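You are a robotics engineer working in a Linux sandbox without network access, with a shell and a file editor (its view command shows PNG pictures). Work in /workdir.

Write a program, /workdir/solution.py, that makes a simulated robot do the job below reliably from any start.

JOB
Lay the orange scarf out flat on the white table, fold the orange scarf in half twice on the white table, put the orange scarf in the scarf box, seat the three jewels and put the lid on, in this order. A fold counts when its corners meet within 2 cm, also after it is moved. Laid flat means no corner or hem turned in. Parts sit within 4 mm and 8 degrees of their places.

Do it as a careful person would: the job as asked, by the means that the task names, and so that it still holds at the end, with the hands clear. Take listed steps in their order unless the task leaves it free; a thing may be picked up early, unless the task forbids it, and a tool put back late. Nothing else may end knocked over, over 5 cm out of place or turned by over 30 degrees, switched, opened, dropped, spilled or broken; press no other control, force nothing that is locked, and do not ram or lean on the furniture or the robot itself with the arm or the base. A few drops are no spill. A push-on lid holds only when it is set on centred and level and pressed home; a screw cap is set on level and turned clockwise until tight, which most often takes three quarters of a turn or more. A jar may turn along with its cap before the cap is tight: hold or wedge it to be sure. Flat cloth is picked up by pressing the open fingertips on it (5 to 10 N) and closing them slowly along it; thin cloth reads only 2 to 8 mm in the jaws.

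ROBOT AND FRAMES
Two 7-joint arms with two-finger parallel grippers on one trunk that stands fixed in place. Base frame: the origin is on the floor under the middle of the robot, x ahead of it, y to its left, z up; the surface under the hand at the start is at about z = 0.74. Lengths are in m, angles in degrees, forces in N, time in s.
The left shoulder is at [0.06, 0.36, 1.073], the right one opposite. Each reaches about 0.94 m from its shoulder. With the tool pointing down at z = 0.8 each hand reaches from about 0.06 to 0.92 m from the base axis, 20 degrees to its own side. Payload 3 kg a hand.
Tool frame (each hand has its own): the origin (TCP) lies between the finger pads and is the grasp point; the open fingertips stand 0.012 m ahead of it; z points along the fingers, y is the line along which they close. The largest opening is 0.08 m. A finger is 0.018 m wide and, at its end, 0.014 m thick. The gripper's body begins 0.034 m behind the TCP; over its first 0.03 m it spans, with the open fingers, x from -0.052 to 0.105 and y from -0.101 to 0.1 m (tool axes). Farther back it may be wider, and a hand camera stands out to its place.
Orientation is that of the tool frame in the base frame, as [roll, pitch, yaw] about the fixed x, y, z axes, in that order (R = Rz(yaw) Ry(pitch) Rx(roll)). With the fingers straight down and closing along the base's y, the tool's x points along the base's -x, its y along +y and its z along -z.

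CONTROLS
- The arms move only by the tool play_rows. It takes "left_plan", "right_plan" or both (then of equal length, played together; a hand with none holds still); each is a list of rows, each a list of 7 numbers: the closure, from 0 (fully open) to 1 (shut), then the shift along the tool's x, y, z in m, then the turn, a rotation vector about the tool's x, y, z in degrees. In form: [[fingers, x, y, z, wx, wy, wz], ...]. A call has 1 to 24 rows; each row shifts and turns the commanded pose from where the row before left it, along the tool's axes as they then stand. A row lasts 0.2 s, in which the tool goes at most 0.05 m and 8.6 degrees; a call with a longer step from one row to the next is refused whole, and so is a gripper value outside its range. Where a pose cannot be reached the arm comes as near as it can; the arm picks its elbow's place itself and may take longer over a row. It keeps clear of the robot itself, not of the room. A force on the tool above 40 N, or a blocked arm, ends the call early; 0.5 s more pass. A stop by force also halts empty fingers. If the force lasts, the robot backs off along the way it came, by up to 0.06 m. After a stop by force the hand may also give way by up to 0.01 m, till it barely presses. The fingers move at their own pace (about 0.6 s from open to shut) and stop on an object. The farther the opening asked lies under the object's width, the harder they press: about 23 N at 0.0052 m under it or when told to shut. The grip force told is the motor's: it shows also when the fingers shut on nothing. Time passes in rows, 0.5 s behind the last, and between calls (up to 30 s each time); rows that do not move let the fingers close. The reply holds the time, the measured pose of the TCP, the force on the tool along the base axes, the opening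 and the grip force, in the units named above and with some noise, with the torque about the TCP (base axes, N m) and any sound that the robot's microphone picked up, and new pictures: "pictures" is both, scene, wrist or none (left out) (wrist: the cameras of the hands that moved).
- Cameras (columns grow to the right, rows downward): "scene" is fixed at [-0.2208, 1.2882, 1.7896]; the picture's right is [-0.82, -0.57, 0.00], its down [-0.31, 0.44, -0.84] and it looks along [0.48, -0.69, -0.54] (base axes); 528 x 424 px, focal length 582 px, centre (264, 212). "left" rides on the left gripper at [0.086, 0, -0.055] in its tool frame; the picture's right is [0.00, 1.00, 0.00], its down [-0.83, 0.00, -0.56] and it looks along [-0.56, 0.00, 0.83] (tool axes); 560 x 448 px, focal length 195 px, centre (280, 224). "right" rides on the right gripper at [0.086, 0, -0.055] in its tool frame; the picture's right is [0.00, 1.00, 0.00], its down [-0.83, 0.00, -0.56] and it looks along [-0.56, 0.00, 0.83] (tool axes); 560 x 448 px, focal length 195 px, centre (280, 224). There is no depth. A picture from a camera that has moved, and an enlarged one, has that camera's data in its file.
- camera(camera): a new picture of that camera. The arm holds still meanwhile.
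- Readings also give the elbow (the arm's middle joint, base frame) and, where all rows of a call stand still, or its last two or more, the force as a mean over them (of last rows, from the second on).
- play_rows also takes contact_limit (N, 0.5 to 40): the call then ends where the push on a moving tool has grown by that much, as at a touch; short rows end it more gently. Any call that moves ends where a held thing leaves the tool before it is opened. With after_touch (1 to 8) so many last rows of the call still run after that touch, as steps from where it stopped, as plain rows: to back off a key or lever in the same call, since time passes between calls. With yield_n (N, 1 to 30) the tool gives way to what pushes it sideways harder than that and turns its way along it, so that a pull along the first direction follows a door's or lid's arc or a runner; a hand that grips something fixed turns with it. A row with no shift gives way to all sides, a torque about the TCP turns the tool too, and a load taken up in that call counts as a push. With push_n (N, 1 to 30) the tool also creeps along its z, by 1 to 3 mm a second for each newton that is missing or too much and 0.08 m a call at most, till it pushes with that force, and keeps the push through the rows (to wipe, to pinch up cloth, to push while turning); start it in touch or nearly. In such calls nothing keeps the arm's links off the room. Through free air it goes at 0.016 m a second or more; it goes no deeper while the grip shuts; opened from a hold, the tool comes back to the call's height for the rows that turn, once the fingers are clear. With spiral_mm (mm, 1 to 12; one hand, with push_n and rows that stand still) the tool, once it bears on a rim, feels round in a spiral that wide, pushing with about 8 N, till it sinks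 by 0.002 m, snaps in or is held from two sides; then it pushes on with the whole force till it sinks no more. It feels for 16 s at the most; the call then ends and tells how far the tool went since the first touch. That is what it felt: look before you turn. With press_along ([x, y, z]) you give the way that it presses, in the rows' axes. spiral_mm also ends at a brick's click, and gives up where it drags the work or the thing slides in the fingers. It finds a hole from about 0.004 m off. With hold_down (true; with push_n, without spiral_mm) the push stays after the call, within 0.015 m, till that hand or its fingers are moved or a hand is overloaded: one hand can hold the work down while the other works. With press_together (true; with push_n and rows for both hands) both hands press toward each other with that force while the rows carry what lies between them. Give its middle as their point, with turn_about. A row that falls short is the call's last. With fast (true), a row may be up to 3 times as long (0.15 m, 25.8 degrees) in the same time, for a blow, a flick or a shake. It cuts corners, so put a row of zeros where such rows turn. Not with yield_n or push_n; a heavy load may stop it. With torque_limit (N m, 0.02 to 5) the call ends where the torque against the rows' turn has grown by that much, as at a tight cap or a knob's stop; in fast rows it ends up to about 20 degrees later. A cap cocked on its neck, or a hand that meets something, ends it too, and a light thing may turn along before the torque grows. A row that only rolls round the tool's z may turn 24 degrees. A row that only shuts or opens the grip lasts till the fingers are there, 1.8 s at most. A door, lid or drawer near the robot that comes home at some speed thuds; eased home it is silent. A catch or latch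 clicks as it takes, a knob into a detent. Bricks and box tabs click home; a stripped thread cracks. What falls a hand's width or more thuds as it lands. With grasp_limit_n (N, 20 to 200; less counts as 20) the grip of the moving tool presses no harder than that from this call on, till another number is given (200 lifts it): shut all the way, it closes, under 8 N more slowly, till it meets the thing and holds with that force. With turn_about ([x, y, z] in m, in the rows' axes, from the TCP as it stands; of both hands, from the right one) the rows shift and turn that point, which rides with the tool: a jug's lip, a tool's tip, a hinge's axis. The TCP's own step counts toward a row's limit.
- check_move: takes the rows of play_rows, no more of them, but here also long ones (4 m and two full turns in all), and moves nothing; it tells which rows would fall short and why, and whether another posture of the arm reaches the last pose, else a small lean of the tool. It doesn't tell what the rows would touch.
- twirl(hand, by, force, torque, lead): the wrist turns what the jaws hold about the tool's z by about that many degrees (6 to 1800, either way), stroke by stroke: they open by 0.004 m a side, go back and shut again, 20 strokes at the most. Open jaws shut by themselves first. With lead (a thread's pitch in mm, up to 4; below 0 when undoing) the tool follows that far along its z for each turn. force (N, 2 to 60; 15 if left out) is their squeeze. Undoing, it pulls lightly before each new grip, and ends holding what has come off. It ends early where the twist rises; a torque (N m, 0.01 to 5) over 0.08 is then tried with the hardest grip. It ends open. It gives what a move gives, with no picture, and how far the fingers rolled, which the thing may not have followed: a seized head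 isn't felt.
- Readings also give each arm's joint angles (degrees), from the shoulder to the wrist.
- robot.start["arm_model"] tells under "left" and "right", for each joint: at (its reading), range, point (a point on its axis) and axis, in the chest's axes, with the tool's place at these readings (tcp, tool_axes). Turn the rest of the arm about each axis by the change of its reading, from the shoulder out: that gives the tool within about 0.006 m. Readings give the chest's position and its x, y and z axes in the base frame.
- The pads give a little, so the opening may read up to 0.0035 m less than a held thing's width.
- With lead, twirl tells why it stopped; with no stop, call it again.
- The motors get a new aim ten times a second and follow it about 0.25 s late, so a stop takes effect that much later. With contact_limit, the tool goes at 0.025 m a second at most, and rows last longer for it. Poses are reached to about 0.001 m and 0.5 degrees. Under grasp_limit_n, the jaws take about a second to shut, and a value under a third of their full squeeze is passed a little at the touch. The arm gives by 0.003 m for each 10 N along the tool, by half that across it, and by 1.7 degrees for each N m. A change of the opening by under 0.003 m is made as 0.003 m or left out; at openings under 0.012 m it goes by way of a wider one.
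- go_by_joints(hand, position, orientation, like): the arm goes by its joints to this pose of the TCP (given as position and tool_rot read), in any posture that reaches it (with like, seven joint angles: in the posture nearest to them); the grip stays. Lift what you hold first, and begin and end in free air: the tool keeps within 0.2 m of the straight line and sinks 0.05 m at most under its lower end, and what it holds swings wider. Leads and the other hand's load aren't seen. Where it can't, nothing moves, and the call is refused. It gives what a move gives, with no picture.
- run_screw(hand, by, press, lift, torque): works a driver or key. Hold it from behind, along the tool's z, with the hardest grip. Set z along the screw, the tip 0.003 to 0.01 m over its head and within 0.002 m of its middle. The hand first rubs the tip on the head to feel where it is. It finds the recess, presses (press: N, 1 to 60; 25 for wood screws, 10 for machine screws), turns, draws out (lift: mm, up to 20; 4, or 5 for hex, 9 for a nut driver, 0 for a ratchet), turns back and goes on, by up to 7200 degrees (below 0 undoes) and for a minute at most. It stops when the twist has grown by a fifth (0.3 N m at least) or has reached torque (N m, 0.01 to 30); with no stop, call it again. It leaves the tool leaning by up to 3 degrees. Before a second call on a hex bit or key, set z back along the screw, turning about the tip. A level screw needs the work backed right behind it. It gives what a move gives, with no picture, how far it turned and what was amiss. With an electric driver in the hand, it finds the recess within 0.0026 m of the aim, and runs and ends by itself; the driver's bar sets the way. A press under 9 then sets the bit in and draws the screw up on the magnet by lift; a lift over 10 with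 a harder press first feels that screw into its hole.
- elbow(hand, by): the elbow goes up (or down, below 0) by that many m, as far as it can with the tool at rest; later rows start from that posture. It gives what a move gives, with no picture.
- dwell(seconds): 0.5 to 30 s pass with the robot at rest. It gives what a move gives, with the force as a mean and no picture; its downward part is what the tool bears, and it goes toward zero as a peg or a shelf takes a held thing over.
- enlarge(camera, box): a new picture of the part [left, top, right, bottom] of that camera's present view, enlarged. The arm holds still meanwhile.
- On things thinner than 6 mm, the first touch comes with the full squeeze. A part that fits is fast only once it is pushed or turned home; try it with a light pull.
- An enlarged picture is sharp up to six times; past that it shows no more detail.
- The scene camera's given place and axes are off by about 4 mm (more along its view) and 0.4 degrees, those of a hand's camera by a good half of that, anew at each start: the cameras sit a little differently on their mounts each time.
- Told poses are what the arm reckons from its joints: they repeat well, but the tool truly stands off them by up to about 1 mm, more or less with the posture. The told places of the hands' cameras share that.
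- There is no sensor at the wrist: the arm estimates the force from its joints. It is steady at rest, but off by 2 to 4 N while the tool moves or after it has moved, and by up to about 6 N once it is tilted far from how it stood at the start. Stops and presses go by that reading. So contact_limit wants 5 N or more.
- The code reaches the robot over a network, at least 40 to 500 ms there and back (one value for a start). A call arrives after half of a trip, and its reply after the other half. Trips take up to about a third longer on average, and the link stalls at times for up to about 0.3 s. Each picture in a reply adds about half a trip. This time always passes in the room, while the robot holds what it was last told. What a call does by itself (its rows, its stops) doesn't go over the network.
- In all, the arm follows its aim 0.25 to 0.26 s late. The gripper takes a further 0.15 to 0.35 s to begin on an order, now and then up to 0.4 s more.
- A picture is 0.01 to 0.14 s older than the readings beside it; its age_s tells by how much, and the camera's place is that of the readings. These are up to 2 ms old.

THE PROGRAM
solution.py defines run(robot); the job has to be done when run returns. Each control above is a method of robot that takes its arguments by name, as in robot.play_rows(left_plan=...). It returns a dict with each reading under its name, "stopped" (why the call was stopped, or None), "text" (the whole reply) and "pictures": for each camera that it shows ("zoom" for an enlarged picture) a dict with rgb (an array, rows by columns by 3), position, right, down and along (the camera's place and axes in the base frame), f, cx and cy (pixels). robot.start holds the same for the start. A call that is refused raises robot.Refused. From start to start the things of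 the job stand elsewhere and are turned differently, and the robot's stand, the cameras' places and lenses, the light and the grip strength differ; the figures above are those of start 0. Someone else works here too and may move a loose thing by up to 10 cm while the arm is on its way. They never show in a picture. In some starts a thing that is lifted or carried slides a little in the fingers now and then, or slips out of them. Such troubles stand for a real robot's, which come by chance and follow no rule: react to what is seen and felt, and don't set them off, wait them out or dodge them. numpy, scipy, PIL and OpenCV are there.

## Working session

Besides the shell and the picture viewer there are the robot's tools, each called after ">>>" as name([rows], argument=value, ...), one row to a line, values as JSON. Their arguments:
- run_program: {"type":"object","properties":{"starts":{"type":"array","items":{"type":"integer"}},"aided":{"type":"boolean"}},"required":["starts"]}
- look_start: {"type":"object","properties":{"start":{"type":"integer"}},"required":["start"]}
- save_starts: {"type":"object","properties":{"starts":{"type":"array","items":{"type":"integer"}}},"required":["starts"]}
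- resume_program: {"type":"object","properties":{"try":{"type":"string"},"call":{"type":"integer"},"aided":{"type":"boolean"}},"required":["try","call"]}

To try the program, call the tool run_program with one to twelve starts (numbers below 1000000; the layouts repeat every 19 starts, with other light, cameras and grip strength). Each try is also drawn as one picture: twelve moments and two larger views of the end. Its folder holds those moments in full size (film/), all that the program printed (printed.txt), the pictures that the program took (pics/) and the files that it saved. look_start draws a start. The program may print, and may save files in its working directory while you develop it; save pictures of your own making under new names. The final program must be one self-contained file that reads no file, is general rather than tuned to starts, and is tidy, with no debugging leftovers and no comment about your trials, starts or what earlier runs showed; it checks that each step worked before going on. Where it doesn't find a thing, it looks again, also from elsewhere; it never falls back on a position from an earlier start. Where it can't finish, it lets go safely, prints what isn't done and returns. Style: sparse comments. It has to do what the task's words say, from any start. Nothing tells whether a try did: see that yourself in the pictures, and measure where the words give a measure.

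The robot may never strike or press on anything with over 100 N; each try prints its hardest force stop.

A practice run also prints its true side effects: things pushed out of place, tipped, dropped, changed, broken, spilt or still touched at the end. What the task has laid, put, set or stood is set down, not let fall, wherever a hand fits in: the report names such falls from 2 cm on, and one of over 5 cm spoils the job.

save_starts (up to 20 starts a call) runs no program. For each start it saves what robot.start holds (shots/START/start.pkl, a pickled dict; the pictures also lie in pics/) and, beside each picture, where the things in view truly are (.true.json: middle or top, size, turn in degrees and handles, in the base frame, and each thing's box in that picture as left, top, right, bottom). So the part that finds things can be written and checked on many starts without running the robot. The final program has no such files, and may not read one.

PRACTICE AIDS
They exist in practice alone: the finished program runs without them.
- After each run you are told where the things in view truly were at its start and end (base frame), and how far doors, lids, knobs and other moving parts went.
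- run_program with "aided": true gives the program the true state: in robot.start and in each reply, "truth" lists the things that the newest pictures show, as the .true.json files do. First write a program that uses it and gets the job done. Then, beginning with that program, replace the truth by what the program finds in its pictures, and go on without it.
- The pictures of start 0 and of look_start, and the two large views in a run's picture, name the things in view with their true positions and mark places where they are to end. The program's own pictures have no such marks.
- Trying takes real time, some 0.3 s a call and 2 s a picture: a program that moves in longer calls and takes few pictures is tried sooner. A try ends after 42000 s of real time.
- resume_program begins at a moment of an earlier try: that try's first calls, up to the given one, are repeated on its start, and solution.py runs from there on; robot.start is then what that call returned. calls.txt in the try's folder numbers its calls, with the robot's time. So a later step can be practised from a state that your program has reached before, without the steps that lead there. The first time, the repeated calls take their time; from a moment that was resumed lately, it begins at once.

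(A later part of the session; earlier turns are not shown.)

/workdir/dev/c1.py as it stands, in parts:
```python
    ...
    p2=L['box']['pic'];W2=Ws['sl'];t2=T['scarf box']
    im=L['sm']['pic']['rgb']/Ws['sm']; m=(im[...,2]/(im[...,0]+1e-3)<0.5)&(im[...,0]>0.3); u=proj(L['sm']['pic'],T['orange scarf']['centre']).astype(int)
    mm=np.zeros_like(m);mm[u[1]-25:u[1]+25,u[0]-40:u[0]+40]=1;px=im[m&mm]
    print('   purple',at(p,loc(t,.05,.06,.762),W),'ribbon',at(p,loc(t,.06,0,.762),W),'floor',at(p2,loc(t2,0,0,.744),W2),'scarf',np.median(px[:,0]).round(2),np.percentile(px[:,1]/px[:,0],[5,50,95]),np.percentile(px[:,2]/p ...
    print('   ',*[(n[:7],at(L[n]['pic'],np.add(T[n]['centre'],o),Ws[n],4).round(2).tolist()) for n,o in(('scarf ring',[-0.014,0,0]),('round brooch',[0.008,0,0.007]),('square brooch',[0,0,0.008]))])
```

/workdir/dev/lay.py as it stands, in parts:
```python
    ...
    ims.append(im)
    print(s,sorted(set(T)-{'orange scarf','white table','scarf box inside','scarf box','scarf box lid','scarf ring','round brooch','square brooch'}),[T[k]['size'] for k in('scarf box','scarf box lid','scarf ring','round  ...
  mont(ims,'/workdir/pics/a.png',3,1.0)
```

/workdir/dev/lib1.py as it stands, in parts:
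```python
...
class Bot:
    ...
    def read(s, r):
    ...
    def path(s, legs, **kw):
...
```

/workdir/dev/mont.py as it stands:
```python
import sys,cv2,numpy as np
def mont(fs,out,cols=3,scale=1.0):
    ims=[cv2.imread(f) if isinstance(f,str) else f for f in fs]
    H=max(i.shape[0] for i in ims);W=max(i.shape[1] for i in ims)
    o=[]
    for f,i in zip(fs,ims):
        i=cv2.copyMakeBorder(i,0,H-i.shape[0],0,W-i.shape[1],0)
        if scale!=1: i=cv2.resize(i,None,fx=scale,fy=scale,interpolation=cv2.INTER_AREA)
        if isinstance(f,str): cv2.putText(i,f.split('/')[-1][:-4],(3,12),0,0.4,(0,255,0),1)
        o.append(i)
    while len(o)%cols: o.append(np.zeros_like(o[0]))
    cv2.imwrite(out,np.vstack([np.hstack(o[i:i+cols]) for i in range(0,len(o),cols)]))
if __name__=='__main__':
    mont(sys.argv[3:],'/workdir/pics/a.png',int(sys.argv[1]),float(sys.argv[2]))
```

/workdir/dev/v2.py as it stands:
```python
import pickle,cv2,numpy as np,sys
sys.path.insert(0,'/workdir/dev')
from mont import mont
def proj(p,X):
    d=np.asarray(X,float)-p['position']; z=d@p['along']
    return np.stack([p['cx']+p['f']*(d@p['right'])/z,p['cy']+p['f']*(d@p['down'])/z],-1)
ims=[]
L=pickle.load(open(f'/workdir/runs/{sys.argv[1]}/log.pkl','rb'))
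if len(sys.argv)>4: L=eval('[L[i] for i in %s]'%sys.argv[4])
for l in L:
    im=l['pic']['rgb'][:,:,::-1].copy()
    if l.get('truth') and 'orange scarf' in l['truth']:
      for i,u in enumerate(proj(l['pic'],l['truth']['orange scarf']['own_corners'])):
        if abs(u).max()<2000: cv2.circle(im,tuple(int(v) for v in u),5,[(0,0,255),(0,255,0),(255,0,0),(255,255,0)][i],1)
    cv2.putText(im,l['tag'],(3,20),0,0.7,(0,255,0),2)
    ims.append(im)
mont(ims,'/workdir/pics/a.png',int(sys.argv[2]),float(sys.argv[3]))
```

View /workdir/pics/a.png

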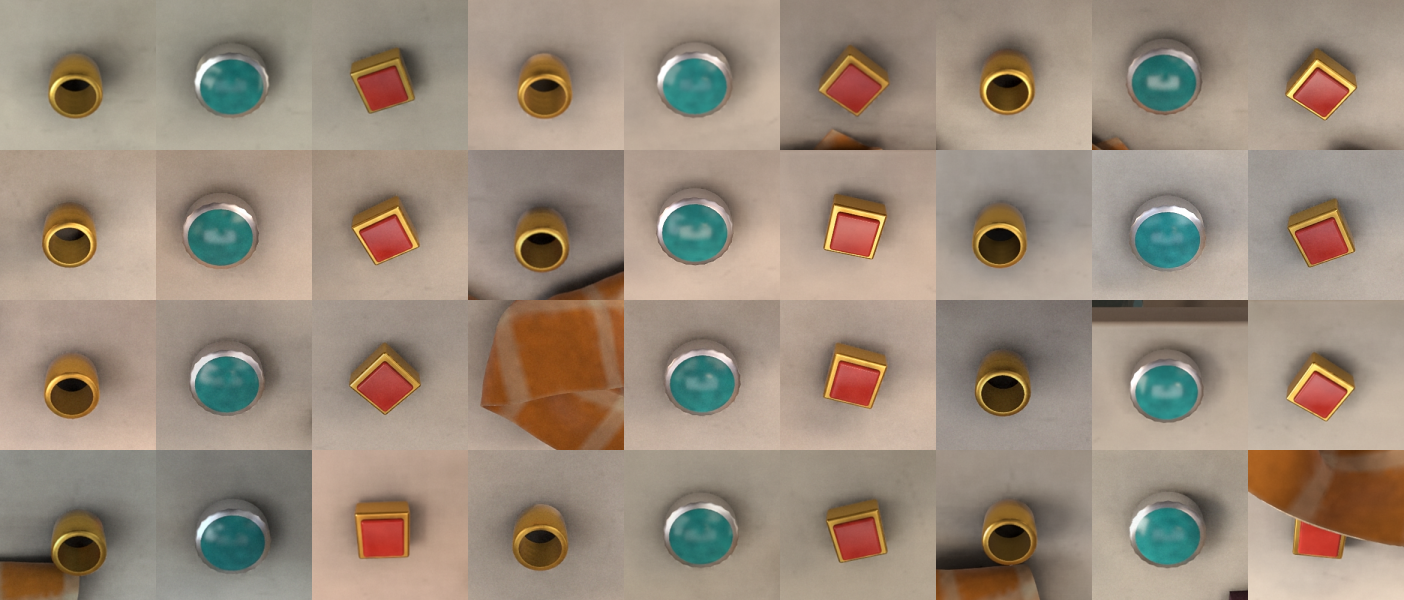

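```bash
cd /workdir; cat > dev/c2.py <<'E'
import pickle,cv2,numpy as np,glob,sys
sys.path.insert(0,'/workdir/dev')
from mont import mont
np.set_printoptions(precision=4,suppress=True,linewidth=200)
def proj(p,X):
    d=np.asarray(X,float)-p['position']; z=d@p['along']
    return np.stack([p['cx']+p['f']*(d@p['right'])/z,p['cy']+p['f']*(d@p['down'])/z],-1)
def ortho(p,c,yaw,a,b,z,res):
    A,B=np.meshgrid(np.arange(a[0],a[1],res),np.arange(b[0],b[1],res)); y=np.radians(yaw)
    U=proj(p,np.stack([c[0]+A*np.cos(y)-B*np.sin(y),c[1]+A*np.sin(y)+B*np.cos(y),0*A+z],-1)).astype(np.float32)
    return cv2.remap(p['rgb'],U[...,0]-0.5,U[...,1]-0.5,cv2.INTER_LINEAR)
ims=[];acc={}
for d in sorted(glob.glob('/workdir/runs/012_*')):
    L={l['tag']:l for l in pickle.load(open(d+'/log.pkl','rb'))}
    T=L['knob']['truth']; t=T['scarf box lid']
    o=ortho(L['lid']['pic'],t['centre'],t['yaw'],(-.16,.16),(-.18,.18),0.762,0.0005).astype(float)+1
    m=((o[...,1]/o[...,0]<0.7)&(o[...,2]>o[...,1])).astype(np.uint8); m=cv2.morphologyEx(m,cv2.MORPH_OPEN,np.ones((5,5)))
    r=cv2.minAreaRect(cv2.findNonZero(m)); H=L['lid']['pic']['position'][2]
    s=np.sort(r[1])*0.0005; print(d[-7:],s,'z',H-(H-.762)*np.array([.231,.287])/s, np.array(r[0])*0.0005-[.16,.18])
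    t=T['scarf box']; v=np.subtract(T['scarf box inside']['top'][:2],t['centre'][:2]); y=np.radians(t['yaw'])
    print('    inside off',v@[np.cos(y),np.sin(y)],v@[-np.sin(y),np.cos(y)])
    for k in('box','insert'):
      for z in (0.756,0.762,0.768):
        acc.setdefault((z,k),[]).append(ortho(L[k]['pic'],t['centre'],t['yaw'],(-.12,.12),(0.06,.15),z,0.0004))
for key in sorted(acc):
    im=acc[key][int(sys.argv[1])][:,:,::-1].copy()
    for a in np.arange(-0.12,0.121,0.02): cv2.line(im,(int((a+.12)/.0004),0),(int((a+.12)/.0004),12),(0,255,0),1)
    for b in np.arange(0.06,0.15,0.01): cv2.line(im,(0,int((b-.06)/.0004)),(12,int((b-.06)/.0004)),(0,255,0),1)
    cv2.putText(im,str(key),(20,30),0,0.6,(0,255,0),1); ims.append(im)
mont(ims,'/workdir/pics/a.png',2,1.0)
E
python3 dev/c2.py 7; grep -h shut runs/005_start10/printed.txt runs/005_start10/log.txt 2>/dev/null| cut -c1-300
```

```text
_start0 [0.2265 0.281 ] z [0.7562 0.7558] [ 0.0012 -0.0005]
    inside off 0.00031023690092233503 -0.027729113816804617
_start1 [0.2285 0.2845] z [0.7588 0.7595] [-0.0003  0.0006]
    inside off -6.422544808445175e-05 -0.028284198328604255
start12 [0.2309 0.2867] z [0.7619 0.7617] [0.0007 0.0001]
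    inside off -0.00024370695792839286 -0.027457978929969675
start13 [0.2277 0.2847] z [0.7578 0.7596] [-0.0009 -0.002 ]
    inside off 0.0005044024813916982 -0.02785220957369033
start16 [0.2309 0.287 ] z [0.7619 0.762 ] [-0.0012 -0.0028]
    inside off 2.6591007494709835e-06 -0.028301943271252322
start18 [0.2312 0.288 ] z [0.7622 0.763 ] [-0.001   0.0005]
    inside off 0.00046793288314584514 -0.027852846152895617
_start3 [0.2285 0.2845] z [0.7588 0.7594] [-0.0008  0.0007]
    inside off -0.00025526995232334434 -0.02765745536471928
_start4 [0.2297 0.286 ] z [0.7603 0.761 ] [-0.002  -0.0016]
    inside off -5.676871461052837e-05 -0.028160198460114583
_start5 [0.2275 0.2825] z [0.7575 0.7573] [-0.0013  0.0042]
    inside off 0.00045925097142094355 -0.02822745274631153
_start6 [0.2291 0.2844] z [0.7596 0.7593] [-0.0008  0.0023]
    inside off -0.0004886673802439388 -0.02799573546437898
_start7 [0.2278 0.2841] z [0.7579 0.759 ] [ 0.0036 -0.0015]
    inside off -3.345595274427191e-05 -0.028231168603145486
_start9 [0.229  0.2855] z [0.7594 0.7605] [0.0045 0.0012]
    inside off -0.0003608156580032791 -0.027071568333972472
shut None ([0.552, 0.001, 1.297], 0.0016, [-0.4, 0.6, 0.7]) ([0.559, -0.044, 0.976], 0.0016, [-0.2, -0.6, -1.2]) [[0.539, 0.008, 1.259], [0.558, -0.042, 0.963], [0.536, 0.088, 0.885], [0.521, 0.01, 0.996]] 0.07
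```

View /workdir/pics/a.png

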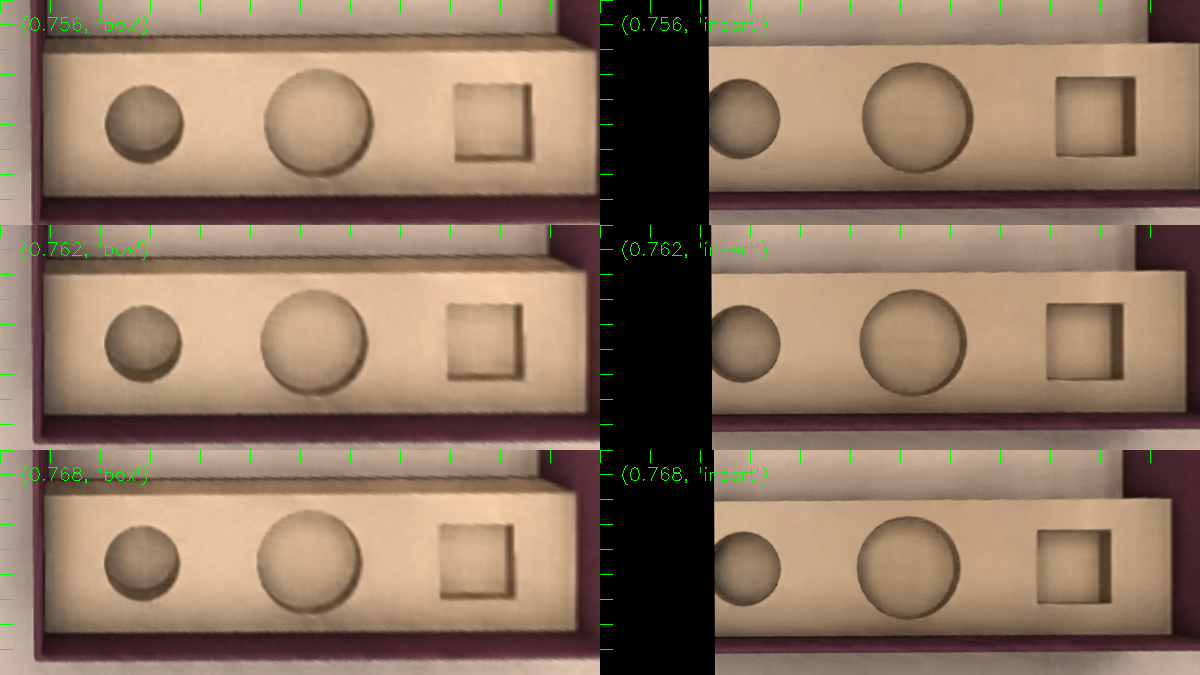

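```bash
cd /workdir; cat runs/009_start10/solution.py | sed -n '/^def head/,$p'; cut -c1-260 runs/009_start10/log.txt | head -30; python3 dev/v2.py 009_start10 3 0.7 "range(6)"
```

```text
def head(v): return np.degrees(np.arctan2(v[1], v[0]))

XE = 0.38
def zfold(b, y, tag, lean=0):
    W = np.linalg.norm(b.q['left'][:2] - b.q['right'][:2]) / 2
    def both(x, z, **k):
        e = {a: k.pop(a) for a in ('step', 'n') if a in k}
        return {'left': dict(p=[x, y + W, z], yaw=-90, lean=lean, **k), 'right': dict(p=[x, y - W, z], yaw=90, lean=lean, **k), **e}
    b.path([both(XE - 0.03, 1.1)])
    snap(b, b.cam('left'), 'hang')
    xb = XE + 0.05
    b.path([both(XE - 0.03, 1.0), both(XE + 0.15, 0.85, step=0.03), both(xb + 0.29, 0.80, step=0.03), both(xb + 0.25, 0.845, step=0.025), both(xb + 0.17, 0.865, step=0.025)])
    snap(b, b.cam('left'), 'mid'); snap(b, b.cam('right'), 'mid')
    c = b.corners()
    low = c[c[:, 2] < 0.76]
    xb = low[:, 0].mean()
    b.path([both(xb + 0.11, 0.84, step=0.025), both(xb + 0.06, 0.80, step=0.02), both(xb + 0.035, 0.766, step=0.015)])
    snap(b, b.cam('left'), 'end')
    b.path([both(xb + 0.035, 0.766, g=0.3, n=2), both(xb + 0.035, 0.766, n=2)])
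    snap(b, b.cam('left'), 'open'); snap(b, b.cam('right'), 'open')
    b.path([both(xb + 0.035, 0.85)])
    top(b, 0.55, y, tag)

def run(robot):
    b = Bot(robot)
    b.cam('left')
    FL, FR, NR, NL = b.corners()[:, :2]
    u = unit(FL + FR - NL - NR); v = np.array([-u[1], u[0]]); a = head(u)
    S = {'left': NL + u * 0.016 - v * 0.016, 'right': NR + u * 0.016 + v * 0.016}
    b.pinch({h: dict(p=S[h], yaw=a - 90 * SIDE[h]) for h in HANDS}, 0.044, 7, 8)
    snap(b, b.cam('left'), 'pinched')
    b.path([{h: dict(z=0.95) for h in HANDS}])
    zfold(b, 0.07, 'fold1')
    c = b.corners()[:, :2]
    D = (c[1] + c[2]) / 2
    b.path([{'left': dict(p=[0.42, 0.05, 0.9], lean=20), 'right': dict(p=[0.62, -0.15, 0.9], yaw=180, lean=20)}])
    b.pinch({'left': dict(p=D + [0.018, 0.016], yaw=0, lean=20), 'right': dict(p=D + [0.145, 0.016], yaw=180, lean=20)}, 0.046, 7, 8)
    snap(b, b.cam('left'), 'pinched'); snap(b, b.cam('right'), 'pinched')
    W = np.linalg.norm(b.q['left'][:2] - b.q['right'][:2]) / 2
    m = (b.q['left'][:2] + b.q['right'][:2]) / 2
    legs = [{h: dict(p=[b.q[h][0], -0.02, 1.1]) for h in HANDS}]
    for t in np.linspace(0, 90, 7)[1:]:
        d = np.array([-np.cos(np.radians(t)), np.sin(np.radians(t))]) * W
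        legs.append({'left': dict(p=np.array([m[0], -0.02]) + d, yaw=-t), 'right': dict(p=np.array([m[0], -0.02]) - d, yaw=180 - t)})
    b.path(legs)
    snap(b, b.cam('left'), 'turned')
    zfold(b, 0.03, 'fold2', 15)
pressed 59.2 ([0.476, 0.225, 0.754], 0.0438, [-1, 0, 0]) ([0.434, -0.084, 0.754], 0.0435, [1, -1, 2]) [[0.799, 0.2, 0.741], [0.761, -0.137, 0.746], [0.415, -0.098, 0.741], [0.463, 0.243, 0.741]] 0.95
closed 64.3 ([0.477, 0.225, 0.753], 0.0019, [0, -1, 6]) ([0.434, -0.083, 0.753], 0.0019, [0, -1, 7]) [[0.786, 0.202, 0.741], [0.744, -0.137, 0.746], [0.431, -0.099, 0.741], [0.479, 0.24, 0.741]] 0.93
pinched 64.3 ([0.477, 0.225, 0.753], 0.0019, [0, -1, 6]) ([0.434, -0.083, 0.753], 0.0019, [0, -1, 7]) [[0.786, 0.202, 0.741], [0.744, -0.137, 0.746], [0.431, -0.099, 0.741], [0.479, 0.24, 0.741]] 0.93
hang 67.8 ([0.349, 0.226, 1.099], 0.0019, [0, 0, 0]) ([0.35, -0.086, 1.1], 0.0019, [0, 0, 0]) [[0.337, 0.239, 0.767], [0.323, -0.099, 0.765], [0.349, -0.102, 1.088], [0.349, 0.242, 1.088]] 0.12
mid 75.3 ([0.6, 0.227, 0.866], 0.0019, [-1, 1, 0]) ([0.6, -0.086, 0.865], 0.0019, [2, -2, -1]) [[0.41, 0.241, 0.742], [0.408, -0.103, 0.741], [0.6, -0.102, 0.853], [0.601, 0.243, 0.854]] 0.62
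mid 75.3 ([0.6, 0.227, 0.866], 0.0019, [-1, 1, 0]) ([0.6, -0.086, 0.865], 0.0019, [2, -2, -1]) [[0.41, 0.241, 0.742], [0.408, -0.103, 0.741], [0.6, -0.102, 0.853], [0.601, 0.243, 0.854]] 0.62
end 78.6 ([0.444, 0.226, 0.766], 0.0019, [0, 1, 0]) ([0.445, -0.087, 0.766], 0.0019, [1, -2, 0]) [[0.41, 0.241, 0.742], [0.408, -0.103, 0.741], [0.444, -0.103, 0.754], [0.445, 0.241, 0.754]] 0.52
open 80.8 ([0.444, 0.226, 0.766], 0.0563, [0, 1, 0]) ([0.444, -0.086, 0.766], 0.0563, [0, -2, 2]) [[0.41, 0.241, 0.742], [0.408, -0.103, 0.741], [0.428, -0.103, 0.742], [0.428, 0.244, 0.745]] 0.52
open 80.8 ([0.444, 0.226, 0.766], 0.0563, [0, 1, 0]) ([0.444, -0.086, 0.766], 0.0563, [0, -2, 2]) [[0.41, 0.241, 0.742], [0.408, -0.103, 0.741], [0.428, -0.103, 0.742], [0.428, 0.244, 0.745]] 0.52
fold1 85.8 ([0.51, 0.07, 1.08], 0.08, [-2, 1, 0]) ([0.501, -0.349, 1.002], 0.0563, [1, -1, 0]) [[0.41, 0.241, 0.742], [0.408, -0.103, 0.741], [0.428, -0.103, 0.742], [0.428, 0.244, 0.745]] 0.52
pressed 94.4 ([0.438, -0.088, 0.756], 0.046, [-3, 1, 7]) ([0.561, -0.086, 0.756], 0.046, [0, -2, 4]) [[0.413, 0.24, 0.742], [0.409, -0.102, 0.741], [0.422, -0.104, 0.742], [0.432, 0.242, 0.745]] 0.5
closed 98.4 ([0.439, -0.088, 0.756], 0.0019, [0, -1, 8]) ([0.561, -0.086, 0.756], 0.0029, [0, -1, 9]) [[0.426, 0.224, 0.742], [0.414, -0.111, 0.741], [0.42, -0.089, 0.741], [0.443, 0.224, 0.744]] 0.47
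pinched 98.4 ([0.439, -0.088, 0.756], 0.0019, [0, -1, 8]) ([0.561, -0.086, 0.756], 0.0029, [0, -1, 9]) [[0.426, 0.224, 0.742], [0.414, -0.111, 0.741], [0.42, -0.089, 0.741], [0.443, 0.224, 0.744]] 0.47
pinched 98.4 ([0.439, -0.088, 0.756], 0.0019, [0, -1, 8]) ([0.561, -0.086, 0.756], 0.0029, [0, -1, 9]) [[0.426, 0.224, 0.742], [0.414, -0.111, 0.741], [0.42, -0.089, 0.741], [0.443, 0.224, 0.744]] 0.47
turned 103.8 ([0.501, 0.043, 1.098], 0.0019, [0, 0, 1]) ([0.501, -0.079, 1.097], 0.0029, [1, 0, 1]) [[0.51, -0.034, 0.741], [0.5, -0.103, 0.983], [0.5, 0.063, 1.083], [0.505, 0.016, 0.76]] 0.08
hang 105.4 ([0.35, 0.09, 1.101], 0.0019, [-1, -1, 1]) ([0.349, -0.03, 1.1], 0.0029, [2, -2, 0]) [[0.295, 0.007, 0.743], [0.322, -0.051, 0.983], [0.349, 0.112, 1.088], [0.325, 0.066, 0.765]] 0.1
mid 114.8 ([0.597, 0.092, 0.864], 0.0019, [-1, 0, -1]) ([0.6, -0.032, 0.865], 0.0029, [1, -2, -1]) [[0.389, -0.008, 0.741], [0.612, -0.051, 0.749], [0.596, 0.114, 0.851], [0.411, 0.052, 0.748]] 0.32
mid 114.8 ([0.597, 0.092, 0.864], 0.0019, [-1, 0, -1]) ([0.6, -0.032, 0.865], 0.0029, [1, -2, -1]) [[0.389, -0.008, 0.741], [0.612, -0.051, 0.748], [0.596, 0.114, 0.851], [0.411, 0.052, 0.748]] 0.32
end 117.7 ([0.506, 0.09, 0.766], 0.0019, [1, 0, 0]) ([0.506, -0.03, 0.767], 0.0029, [-1, -3, 0]) [[0.389, -0.007, 0.741], [0.599, -0.05, 0.743], [0.506, 0.112, 0.753], [0.411, 0.052, 0.748]] 0.31
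open 119.5 ([0.506, 0.09, 0.766], 0.0559, [0, 0, 0]) ([0.506, -0.032, 0.766], 0.0564, [1, -2, 0]) [[0.389, -0.007, 0.741], [0.605, -0.05, 0.745], [0.489, 0.11, 0.741], [0.411, 0.052, 0.748]] 0.32
open 119.5 ([0.506, 0.09, 0.766], 0.0559, [0, 0, 0]) ([0.506, -0.032, 0.766], 0.0564, [1, -2, 0]) [[0.389, -0.007, 0.741], [0.605, -0.05, 0.745], [0.489, 0.11, 0.741], [0.411, 0.052, 0.748]] 0.32
fold2 124.7 ([0.51, 0.029, 1.081], 0.0778, [-1, -2, -1]) ([0.501, -0.35, 0.999], 0.0564, [1, -1, -2]) [[0.389, -0.007, 0.741], [0.605, -0.05, 0.745], [0.489, 0.11, 0.741], [0.411, 0.052, 0.748]] 0.32
```

View /workdir/pics/a.png

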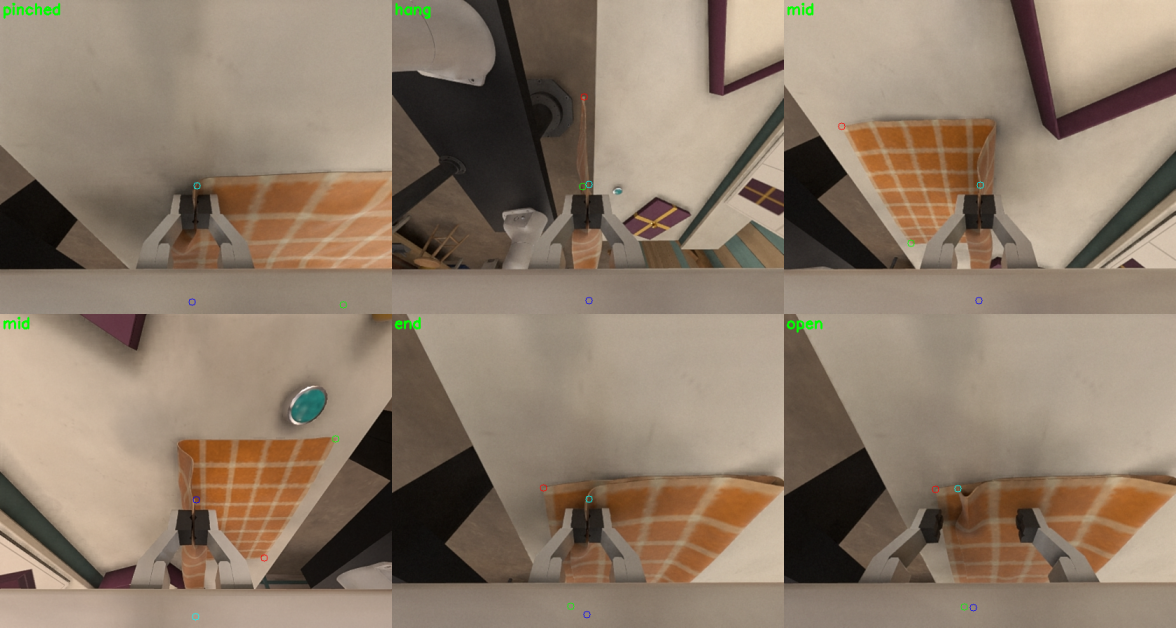

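```bash
mkdir -p /workdir/src; cd /workdir; cat > src/a_base.py <<'E'
"""Lays the scarf flat, folds it twice, packs it with the three jewels and closes the box."""
import cv2
import numpy as np
from scipy import ndimage
from scipy.optimize import least_squares
from scipy.spatial.transform import Rotation

HANDS = ('left', 'right')
SIDE = {'left': 1, 'right': -1}
OTHER = {'left': 'right', 'right': 'left'}
OPEN = 0.08
TIP = 0.012
CAMERA_OFFSET = 0.086
REACH = 0.79
WIDE = (105, 0, 455, 280)

TABLE = 0.74
TABLE_SIZE = (0.51, 1.28)
SCARF = 0.345
BOX_SIZE, BOX_TOP = np.array([0.222, 0.278]), TABLE + 0.046
LID_SIZE, LID_TOP = np.array([0.231, 0.287]), TABLE + 0.020
INSERT_TOP = TABLE + 0.029
INSIDE = (0.0, -0.028)
POCKETS = {'ring': (-0.066, 0.106), 'round brooch': (0.0, 0.106), 'square brooch': (0.066, 0.106)}
WIDTH = {'ring': 0.029, 'round brooch': 0.040, 'square brooch': 0.028}
FACE = {'ring': 0.018, 'round brooch': 0.014, 'square brooch': 0.015}


class Trouble(Exception):
    """A step did not work out."""


# ---------------------------------------------------------------- geometry

def unit(v):
    return np.asarray(v, float) / np.linalg.norm(v)


def heading(v):
    return float(np.degrees(np.arctan2(v[1], v[0])))


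def toward(yaw):
    return np.array([np.cos(np.radians(yaw)), np.sin(np.radians(yaw))])


def span(p, q):
    return np.linalg.norm(np.asarray(p)[..., :2] - np.asarray(q)[..., :2], axis=-1)


def nearest(angle, to, period=360):
    return to + (angle - to + period / 2) % period - period / 2


def raised(xy, z):
    xy = np.asarray(xy, float)
    return np.concatenate([xy, np.broadcast_to(z, xy.shape[:-1])[..., None]], -1)


def shoulder(hand):
    return np.array([0.06, 0.36 * SIDE[hand]])


def reaches(hand, xy):
    return span(xy, shoulder(hand)) < REACH


def easy_yaw(hand, xy):
    """The yaw at which the wrist is in the middle of its range."""
    return heading(np.asarray(xy)[:2] - shoulder(hand)) - 45 * SIDE[hand]


class Frame:
    """A place and a turn on the table."""

    def __init__(self, xy, yaw=0.0):
        self.xy, self.yaw = np.array(xy[:2], float), float(yaw)
        self.axes = np.array([toward(yaw), toward(yaw + 90)])

    def at(self, a, b):
        return self.xy + np.stack(np.broadcast_arrays(a, b), -1) @ self.axes

    def local(self, points):
        return (np.asarray(points)[..., :2] - self.xy) @ self.axes.T

    def distance(self, points, size):
        beyond = np.abs(self.local(points)) - np.asarray(size) / 2
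        return np.linalg.norm(np.maximum(beyond, 0), axis=-1) + np.minimum(beyond.max(-1), 0)

    def border(self, size):
        along, end = np.linspace(-0.5, 0.5, 25), np.full(25, 0.5)
        return self.at(np.r_[along, along, end, -end] * size[0], np.r_[end, -end, along, along] * size[1])

    def grid(self, size, step):
        a, b = (np.arange(-s / 2, s / 2, step) + step / 2 for s in size)
        return self.at(a[:, None], b[None, :])


def rectangle(points, yaw=None):
    """The smallest rectangle round the points: its first axis is the one nearest yaw, or the short one."""
    centre, size, angle = cv2.minAreaRect((points * 1000).astype(np.float32))
    size = np.array(size) / 1000
    swap = size[0] > size[1] if yaw is None else abs(nearest(angle, yaw, 180) - yaw) > 45
    if swap:
        size, angle = size[::-1], angle + 90
    return Frame(np.array(centre) / 1000, nearest(angle, yaw or 0, 180)), size


# ---------------------------------------------------------------- vision

class View:
    """A picture with its camera, and with the table's colour made neutral."""

    def __init__(self, picture, white, mount):
        self.rgb = cv2.GaussianBlur((picture['rgb'] / white).astype(np.float32), (0, 0), 0.7)
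        self.focal = picture['f']
        self.centre = np.array([picture['cx'], picture['cy']]) - 0.5
        self.told = (np.array(picture['position'], float),
                     np.array([picture['right'], picture['down'], picture['along']], float).T)
        self.set_mount(mount)

    def set_mount(self, mount):
        origin, axes = self.told
        self.origin = origin + axes @ mount[:3]
        self.axes = axes @ Rotation.from_rotvec(mount[3:]).as_matrix()

    def pixel(self, points):
        local = (points - self.origin) @ self.axes
        return self.centre + self.focal * local[..., :2] / np.maximum(local[..., 2:], 1e-4)

    def ray(self, pixels):
        return raised((pixels - self.centre) / self.focal, 1.0) @ self.axes.T

    def on_level(self, pixels, z):
        ray = self.ray(pixels)
        return self.origin[:2] + ray[..., :2] * ((z - self.origin[2]) / ray[..., 2])[..., None]

    def sample(self, points):
        """The colours at a grid of points; black where they are out of view."""
        pixels = np.clip(self.pixel(points), -9, 9999).astype(np.float32)
        return cv2.remap(self.rgb, pixels[..., 0], pixels[..., 1], cv2.INTER_LINEAR)


def table_white(rgb):
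    pixels = rgb[::4, ::4].reshape(-1, 3) + 1.0
    pale = pixels[(pixels.min(1) > 0.64 * pixels.max(1)) & (pixels.max(1) < 252)]
    white = np.median(pale[pale.sum(1) >= np.percentile(pale.sum(1), 50)], 0)
    return white / white[0]


class Colours:
    """Colour classes of a white-balanced picture."""

    def __init__(self, rgb):
        red, green, blue = np.moveaxis(rgb + 2.0, -1, 0)
        self.seen = rgb.sum(-1) > 0
        self.warmth = warmth = 1 - blue / red
        hue = (green - blue) / np.maximum(red - blue, 1)
        lit = red > 22
        self.orange = lit & (warmth > 0.4) & (hue > 0.3) & (hue < 0.57)
        self.gold = lit & (warmth > 0.42) & (hue >= 0.59) & (hue < 0.9)
        self.red = lit & (warmth > 0.3) & (abs(hue) < 0.18)
        self.teal = (green > 1.4 * red) & (green > 45)
        self.purple = (green < 0.8 * red) & (blue - green > 0.3 * (red - green))
        self.warm = (warmth > 0.15) & (hue > 0.25) & (hue < 0.9)


def disc(radius):
    return cv2.getStructuringElement(cv2.MORPH_ELLIPSE, (2 * max(1, round(radius)) + 1,) * 2)


def morph(mask, operation, radius):
    return cv2.morphologyEx(mask.astype(np.uint8), operation, disc(radius)).astype(bool)


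def blobs(mask, least):
    """The connected parts of a mask that have at least so many cells, the largest first."""
    labels, _ = ndimage.label(mask)
    sizes = np.bincount(labels.ravel())[1:]
    return [labels == i + 1 for i in np.argsort(-sizes) if sizes[i] >= least]


def cloth_mask(rgb, step):
    colours = Colours(rgb)
    core = morph(colours.orange, cv2.MORPH_OPEN, 0.002 / step)
    body = blobs(morph(core, cv2.MORPH_CLOSE, 0.009 / step), 4e-4 / step ** 2)
    if not body:
        return np.zeros_like(core)
    fringe = morph(body[0], cv2.MORPH_DILATE, 0.012 / step) & colours.warm
    jewel = morph(colours.gold & (colours.warmth > 0.5), cv2.MORPH_OPEN, 0.001 / step)
    mask = morph((body[0] & core) | (fringe & ~jewel), cv2.MORPH_OPEN, 0.001 / step)
    return ndimage.binary_fill_holes(blobs(mask, 1)[0])


def table_border(view, frame, width, depth):
    """How far along the frame's first axis the bright table top begins."""
    grid = frame.grid((depth, width), 0.002)
    rgb = view.sample(raised(grid, TABLE))
    light = np.log(rgb[..., 2] + 5)
    rise = np.where((rgb[4:, :, 0] > 0) & (rgb[:-4, :, 0] > 0), light[4:] - light[:-4], 0)
    profile = np.median(rise, 1)
    if profile.max() < 0.1:
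        raise Trouble('the edge of the table was not seen')
    return frame.local(grid[np.argmax(profile) + 2, 0])[0]


def rim_pixels(view, frame, size, top, reach):
    """Pixels on the outline of a purple cuboid, with the side and the height of each."""
    found = []
    step = reach / 40
    inward = np.arange(reach, -reach, -step)
    for axis in (0, 1):
        for sign in (-1, 1):
            wall_shows = sign * frame.local(view.origin)[axis] > size[axis] / 2
            z = TABLE if wall_shows else top
            across = sign * (size[axis] / 2 + inward)[None, :]
            along = np.linspace(-0.42, 0.42, 28)[:, None] * size[1 - axis]
            points = raised(frame.at(*((across, along) if axis == 0 else (along, across))), z)
            rgb = view.sample(points)
            colours = Colours(rgb)
            blur = int(2.5 * np.linalg.norm(points[14, 40] - view.origin) / view.focal / step) + 2
            for line, green, purple, seen in zip(points, rgb[..., 1], colours.purple, colours.seen):
                first = np.argmax(purple)
                if first <= blur or first >= len(line) - blur or not seen.all():
                    continue
                drop = np.maximum(-np.diff(green[first - blur:first + blur + 1]), 0) ** 2
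                if green[first - blur] > 1.3 * green[first + blur]:
                    edge = first - blur + 0.5 + drop @ np.arange(len(drop)) / drop.sum()
                    found.append([*view.pixel(line[0] + edge * (line[1] - line[0])), z, axis, sign])
    return np.array(found).reshape(-1, 5)


def rim_errors(view, rim, frame, size):
    axis = rim[:, 3].astype(int)
    local = frame.local(view.on_level(rim[:, :2], rim[:, 2]))
    return rim[:, 4] * local[np.arange(len(rim)), axis] - size[axis] / 2


def fit_cuboid(view, frame, size, top):
    """Refines the place of the box or the lid on its outline; None if the outline does not fit."""
    for reach in (0.04, 0.015, 0.008):
        rim = rim_pixels(view, frame, size, top, reach)
        if min((rim[:, 3] == axis).sum() for axis in (0, 1)) < 16:
            return None
        fit = least_squares(lambda v: rim_errors(view, rim, Frame(v, v[2]), size), [*frame.xy, frame.yaw],
                            loss='soft_l1', f_scale=0.002, x_scale=[1, 1, 400])
        frame = Frame(fit.x, fit.x[2])
    return frame if np.median(np.abs(fit.fun)) < 0.004 and len(rim) > 50 else None


def find_cuboids(view, area):
    """The box and the lid among the purple things on the table."""
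    step, found = 0.003, {}
    grid = area.grid(TABLE_SIZE, step)
    purple = morph(Colours(view.sample(raised(grid, TABLE + 0.03))).purple, cv2.MORPH_CLOSE, 0.016 / step)
    for blob in blobs(purple, 0.003 / step ** 2):
        frame, size = rectangle(grid[blob])
        if np.abs(size - LID_SIZE).max() > 0.05:
            continue
        solid = blob.sum() * step ** 2 > 0.65 * size.prod()
        frame = fit_cuboid(view, frame, *((LID_SIZE, LID_TOP) if solid else (BOX_SIZE, BOX_TOP)))
        if frame:
            found['lid' if solid else 'box'] = frame
    return found


def turned_to_insert(view, box):
    """The box's frame with its second axis toward the insert."""
    def warmth(end):
        strip = Frame(box.at(0, end * 0.1), box.yaw).grid((0.16, 0.04), 0.003)
        colours = Colours(view.sample(raised(strip, INSERT_TOP)))
        return np.median(colours.warmth[~colours.purple])
    return box if warmth(1) > warmth(-1) else Frame(box.xy, box.yaw + 180)


def find_jewels(view, grid, step, allowed=True):
    """The jewels that show on a grid over the table, as the points that each covers."""
    colours = Colours(view.sample(raised(grid, TABLE + 0.015)))
    found = {}

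    def take(name, mask, least, most):
        mask = ndimage.binary_fill_holes(morph(mask & allowed, cv2.MORPH_CLOSE, 0.002 / step))
        for blob in blobs(morph(mask, cv2.MORPH_OPEN, 0.003 / step), least / step ** 2):
            if blob.sum() * step ** 2 < most:
                found[name] = grid[blob]
                return

    take('round brooch', colours.teal, 3e-4, 16e-4)
    take('square brooch', colours.red, 2e-4, 9e-4)
    take('ring', colours.gold & ~morph(morph(colours.red, cv2.MORPH_OPEN, 0.002 / step), cv2.MORPH_DILATE, 0.014 / step),
         3.5e-4, 16e-4)
    return found
E
cat > dev/t1.py <<'E'
import sys,pickle,glob
exec(open('/workdir/src/a_base.py').read())
sys.path.insert(0,'/workdir/dev')
from mont import mont
np.set_printoptions(precision=4,suppress=True,linewidth=200)
ims=[]
TN={'ring':'scarf ring'}
for d in sorted(glob.glob('/workdir/runs/012_*')):
    L={l['tag']:l for l in pickle.load(open(d+'/log.pkl','rb'))}
    T=L['knob']['truth']; area=Frame(T['white table']['top'])
    out=[]
    for k in('sl','sm','sr'):
        p=L[k]['pic']; v=View(p,table_white(p['rgb']),np.zeros(6))
        f=find_cuboids(v,area)
        for n,fr in f.items():
            t=T['scarf box' if n=='box' else 'scarf box lid']
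            if n=='box': fr=turned_to_insert(v,fr)
            out.append((k,n,((fr.xy-t['centre'][:2])*1000).round().astype(int).tolist(),round(nearest(fr.yaw-t['yaw'],0,360 if n=='box' else 180),1)))
        g=area.grid(TABLE_SIZE,0.0015)
        al=(Frame(T['scarf box']['centre'],T['scarf box']['yaw']).distance(g,BOX_SIZE)>0.01)&(Frame(T['scarf box lid']['centre'],T['scarf box lid']['yaw']).distance(g,LID_SIZE)>0.015)
        for n,pts in find_jewels(v,g,0.0015,al).items():
            out.append((k,n[:3],int(span(pts.mean(0),T[TN.get(n,n)]['centre'])*1000),round(len(pts)*2.25/100,1)))
        if k=='sm':
            g=Frame(T['orange scarf']['centre']).grid((0.25,0.4),0.001); rgb=v.sample(raised(g,0.75)); m=cloth_mask(rgb,0.001)
            im=rgb[:,:,::-1].clip(0,255).astype(np.uint8).copy(); cv2.drawContours(im,cv2.findContours(m.astype(np.uint8),0,1)[0],-1,(0,255,0),1); ims.append(im)
    e=table_border(View(L['sr']['pic'],table_white(L['sr']['pic']['rgb']),np.zeros(6)),Frame((area.xy[0]+0.05,-0.62),90),0.25,0.3)-0.62
    print(d[-7:],round(e-(area.xy[1]-0.64),3),*out)
mont(ims,'/workdir/pics/a.png',4,0.85)
E
python3 dev/t1.py | tr -d "'"
```

```text
_start0 -0.007 (sl, box, [0, 2], -0.3) (sm, rou, 1, 8.3) (sm, rin, 2, 5.1) (sr, rou, 0, 8.3) (sr, squ, 1, 3.1)
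_start1 -0.009 (sl, rin, 4, 7.8) (sm, lid, [5, 1], 0.3) (sm, squ, 2, 3.4) (sm, rin, 2, 6.6) (sr, lid, [2, 1], 0.4) (sr, rou, 1, 8.2)
start12 -0.011 (sl, box, [-4, -1], -0.3) (sm, box, [-1, 0], -0.3) (sm, rou, 2, 8.2) (sm, squ, 3, 4.1) (sr, lid, [1, -1], 0.2) (sr, rou, 2, 8.7) (sr, squ, 2, 3.6)
start13 -0.009 (sl, box, [0, -1], -0.0) (sm, lid, [1, -3], 0.1) (sm, rou, 0, 8.7) (sm, rin, 0, 7.2) (sr, lid, [1, 0], 0.3) (sr, squ, 1, 3.3)
start16 -0.007 (sl, box, [2, -2], -0.4) (sm, squ, 2, 3.4) (sr, lid, [-1, 1], -0.3) (sr, rou, 2, 8.6) (sr, squ, 4, 3.9)
start18 -0.007 (sl, box, [1, -2], -0.5) (sm, rou, 2, 8.6) (sm, squ, 2, 4.0) (sm, rin, 3, 6.2) (sr, lid, [0, 1], -0.8) (sr, rou, 3, 8.8) (sr, squ, 4, 3.8)
_start3 -0.011 (sl, box, [3, 0], -0.4) (sm, rou, 2, 8.4) (sm, squ, 1, 3.5) (sr, lid, [0, -1], 0.1) (sr, rou, 1, 8.6) (sr, squ, 0, 3.5) (sr, rin, 2, 8.8)
_start4 -0.007 (sl, box, [1, -1], -0.2) (sm, squ, 3, 3.5) (sr, lid, [-2, 1], 0.1) (sr, rou, 3, 8.5) (sr, squ, 3, 3.5)
_start5 -0.009 (sl, box, [-3, -2], 0.4) (sm, squ, 6, 3.7) (sm, rin, 4, 6.4) (sr, lid, [5, 0], -0.0) (sr, rou, 5, 8.1) (sr, squ, 4, 3.1) (sr, rin, 5, 8.3)
_start6 -0.011 (sl, box, [3, 2], 0.1) (sm, rou, 4, 8.3) (sm, squ, 3, 3.1) (sm, rin, 3, 6.3) (sr, lid, [-2, -2], 0.3) (sr, rou, 2, 8.1) (sr, squ, 2, 3.5)
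_start7 -0.007 (sl, box, [2, 0], 0.3) (sl, rin, 1, 10.5) (sm, lid, [4, -1], -0.5) (sm, rou, 1, 8.5) (sm, rin, 1, 7.9) (sr, lid, [4, 4], -0.2) (sr, rou, 3, 8.5) (sr, squ, 4, 3.2) (sr, rin, 0, 9.4)
_start9 -0.007 (sl, box, [-2, 2], 0.1) (sl, rin, 4, 7.7) (sm, lid, [-2, 1], -0.3) (sm, squ, 1, 3.5) (sm, rin, 2, 6.5) (sr, lid, [0, 5], -0.1) (sr, rou, 4, 7.9)
```

View /workdir/pics/a.png

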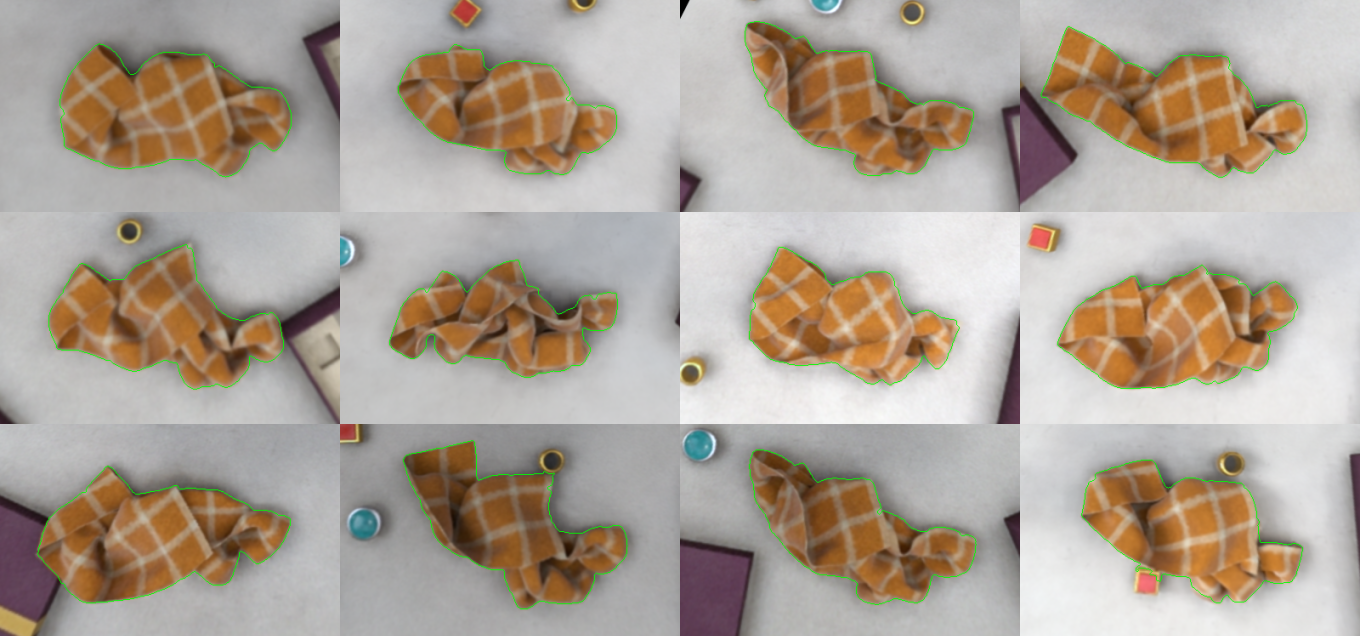

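```bash
cd /workdir; cat > dev/t2.py <<'E'
import sys,pickle,glob
exec(open('/workdir/src/a_base.py').read())
sys.path.insert(0,'/workdir/dev')
from mont import mont
ims=[]
for s,k in((0,'sr'),(1,'sl'),(16,'sm'),(13,'sr')):
    L={l['tag']:l for l in pickle.load(open(f'/workdir/runs/012_start{s}/log.pkl','rb'))}
    T=L['knob']['truth']; area=Frame(T['white table']['top'])
    p=L[k]['pic']; v=View(p,table_white(p['rgb']),np.zeros(6))
    g=area.grid(TABLE_SIZE,0.002); rgb=v.sample(raised(g,0.77)); c=Colours(rgb)
    im=rgb[:,:,::-1].clip(0,255).astype(np.uint8).copy(); im[c.purple]=(255,0,255); im[c.gold]=(0,255,0); ims.append(im)
    purple = morph(c.purple, cv2.MORPH_CLOSE, 8)
    for b in blobs(purple,750): print(s,rectangle(g[b])[1],b.sum()*4e-6)
mont(ims,'/workdir/pics/a.png',2,1)
E
python3 dev/t2.py
```

```text
0 [0.22232434 0.28210812] 0.059135999999999994
1 [0.22822391 0.23566599] 0.006379999999999999
1 [0.03833788 0.22539108] 0.0034159999999999998
16 [0.24027744 0.25053377] 0.043744
16 [0.03788016 0.20953592] 0.0063999999999999994
16 [0.05155611 0.23453592] 0.004392
13 [0.22653192 0.27823038] 0.060092
```

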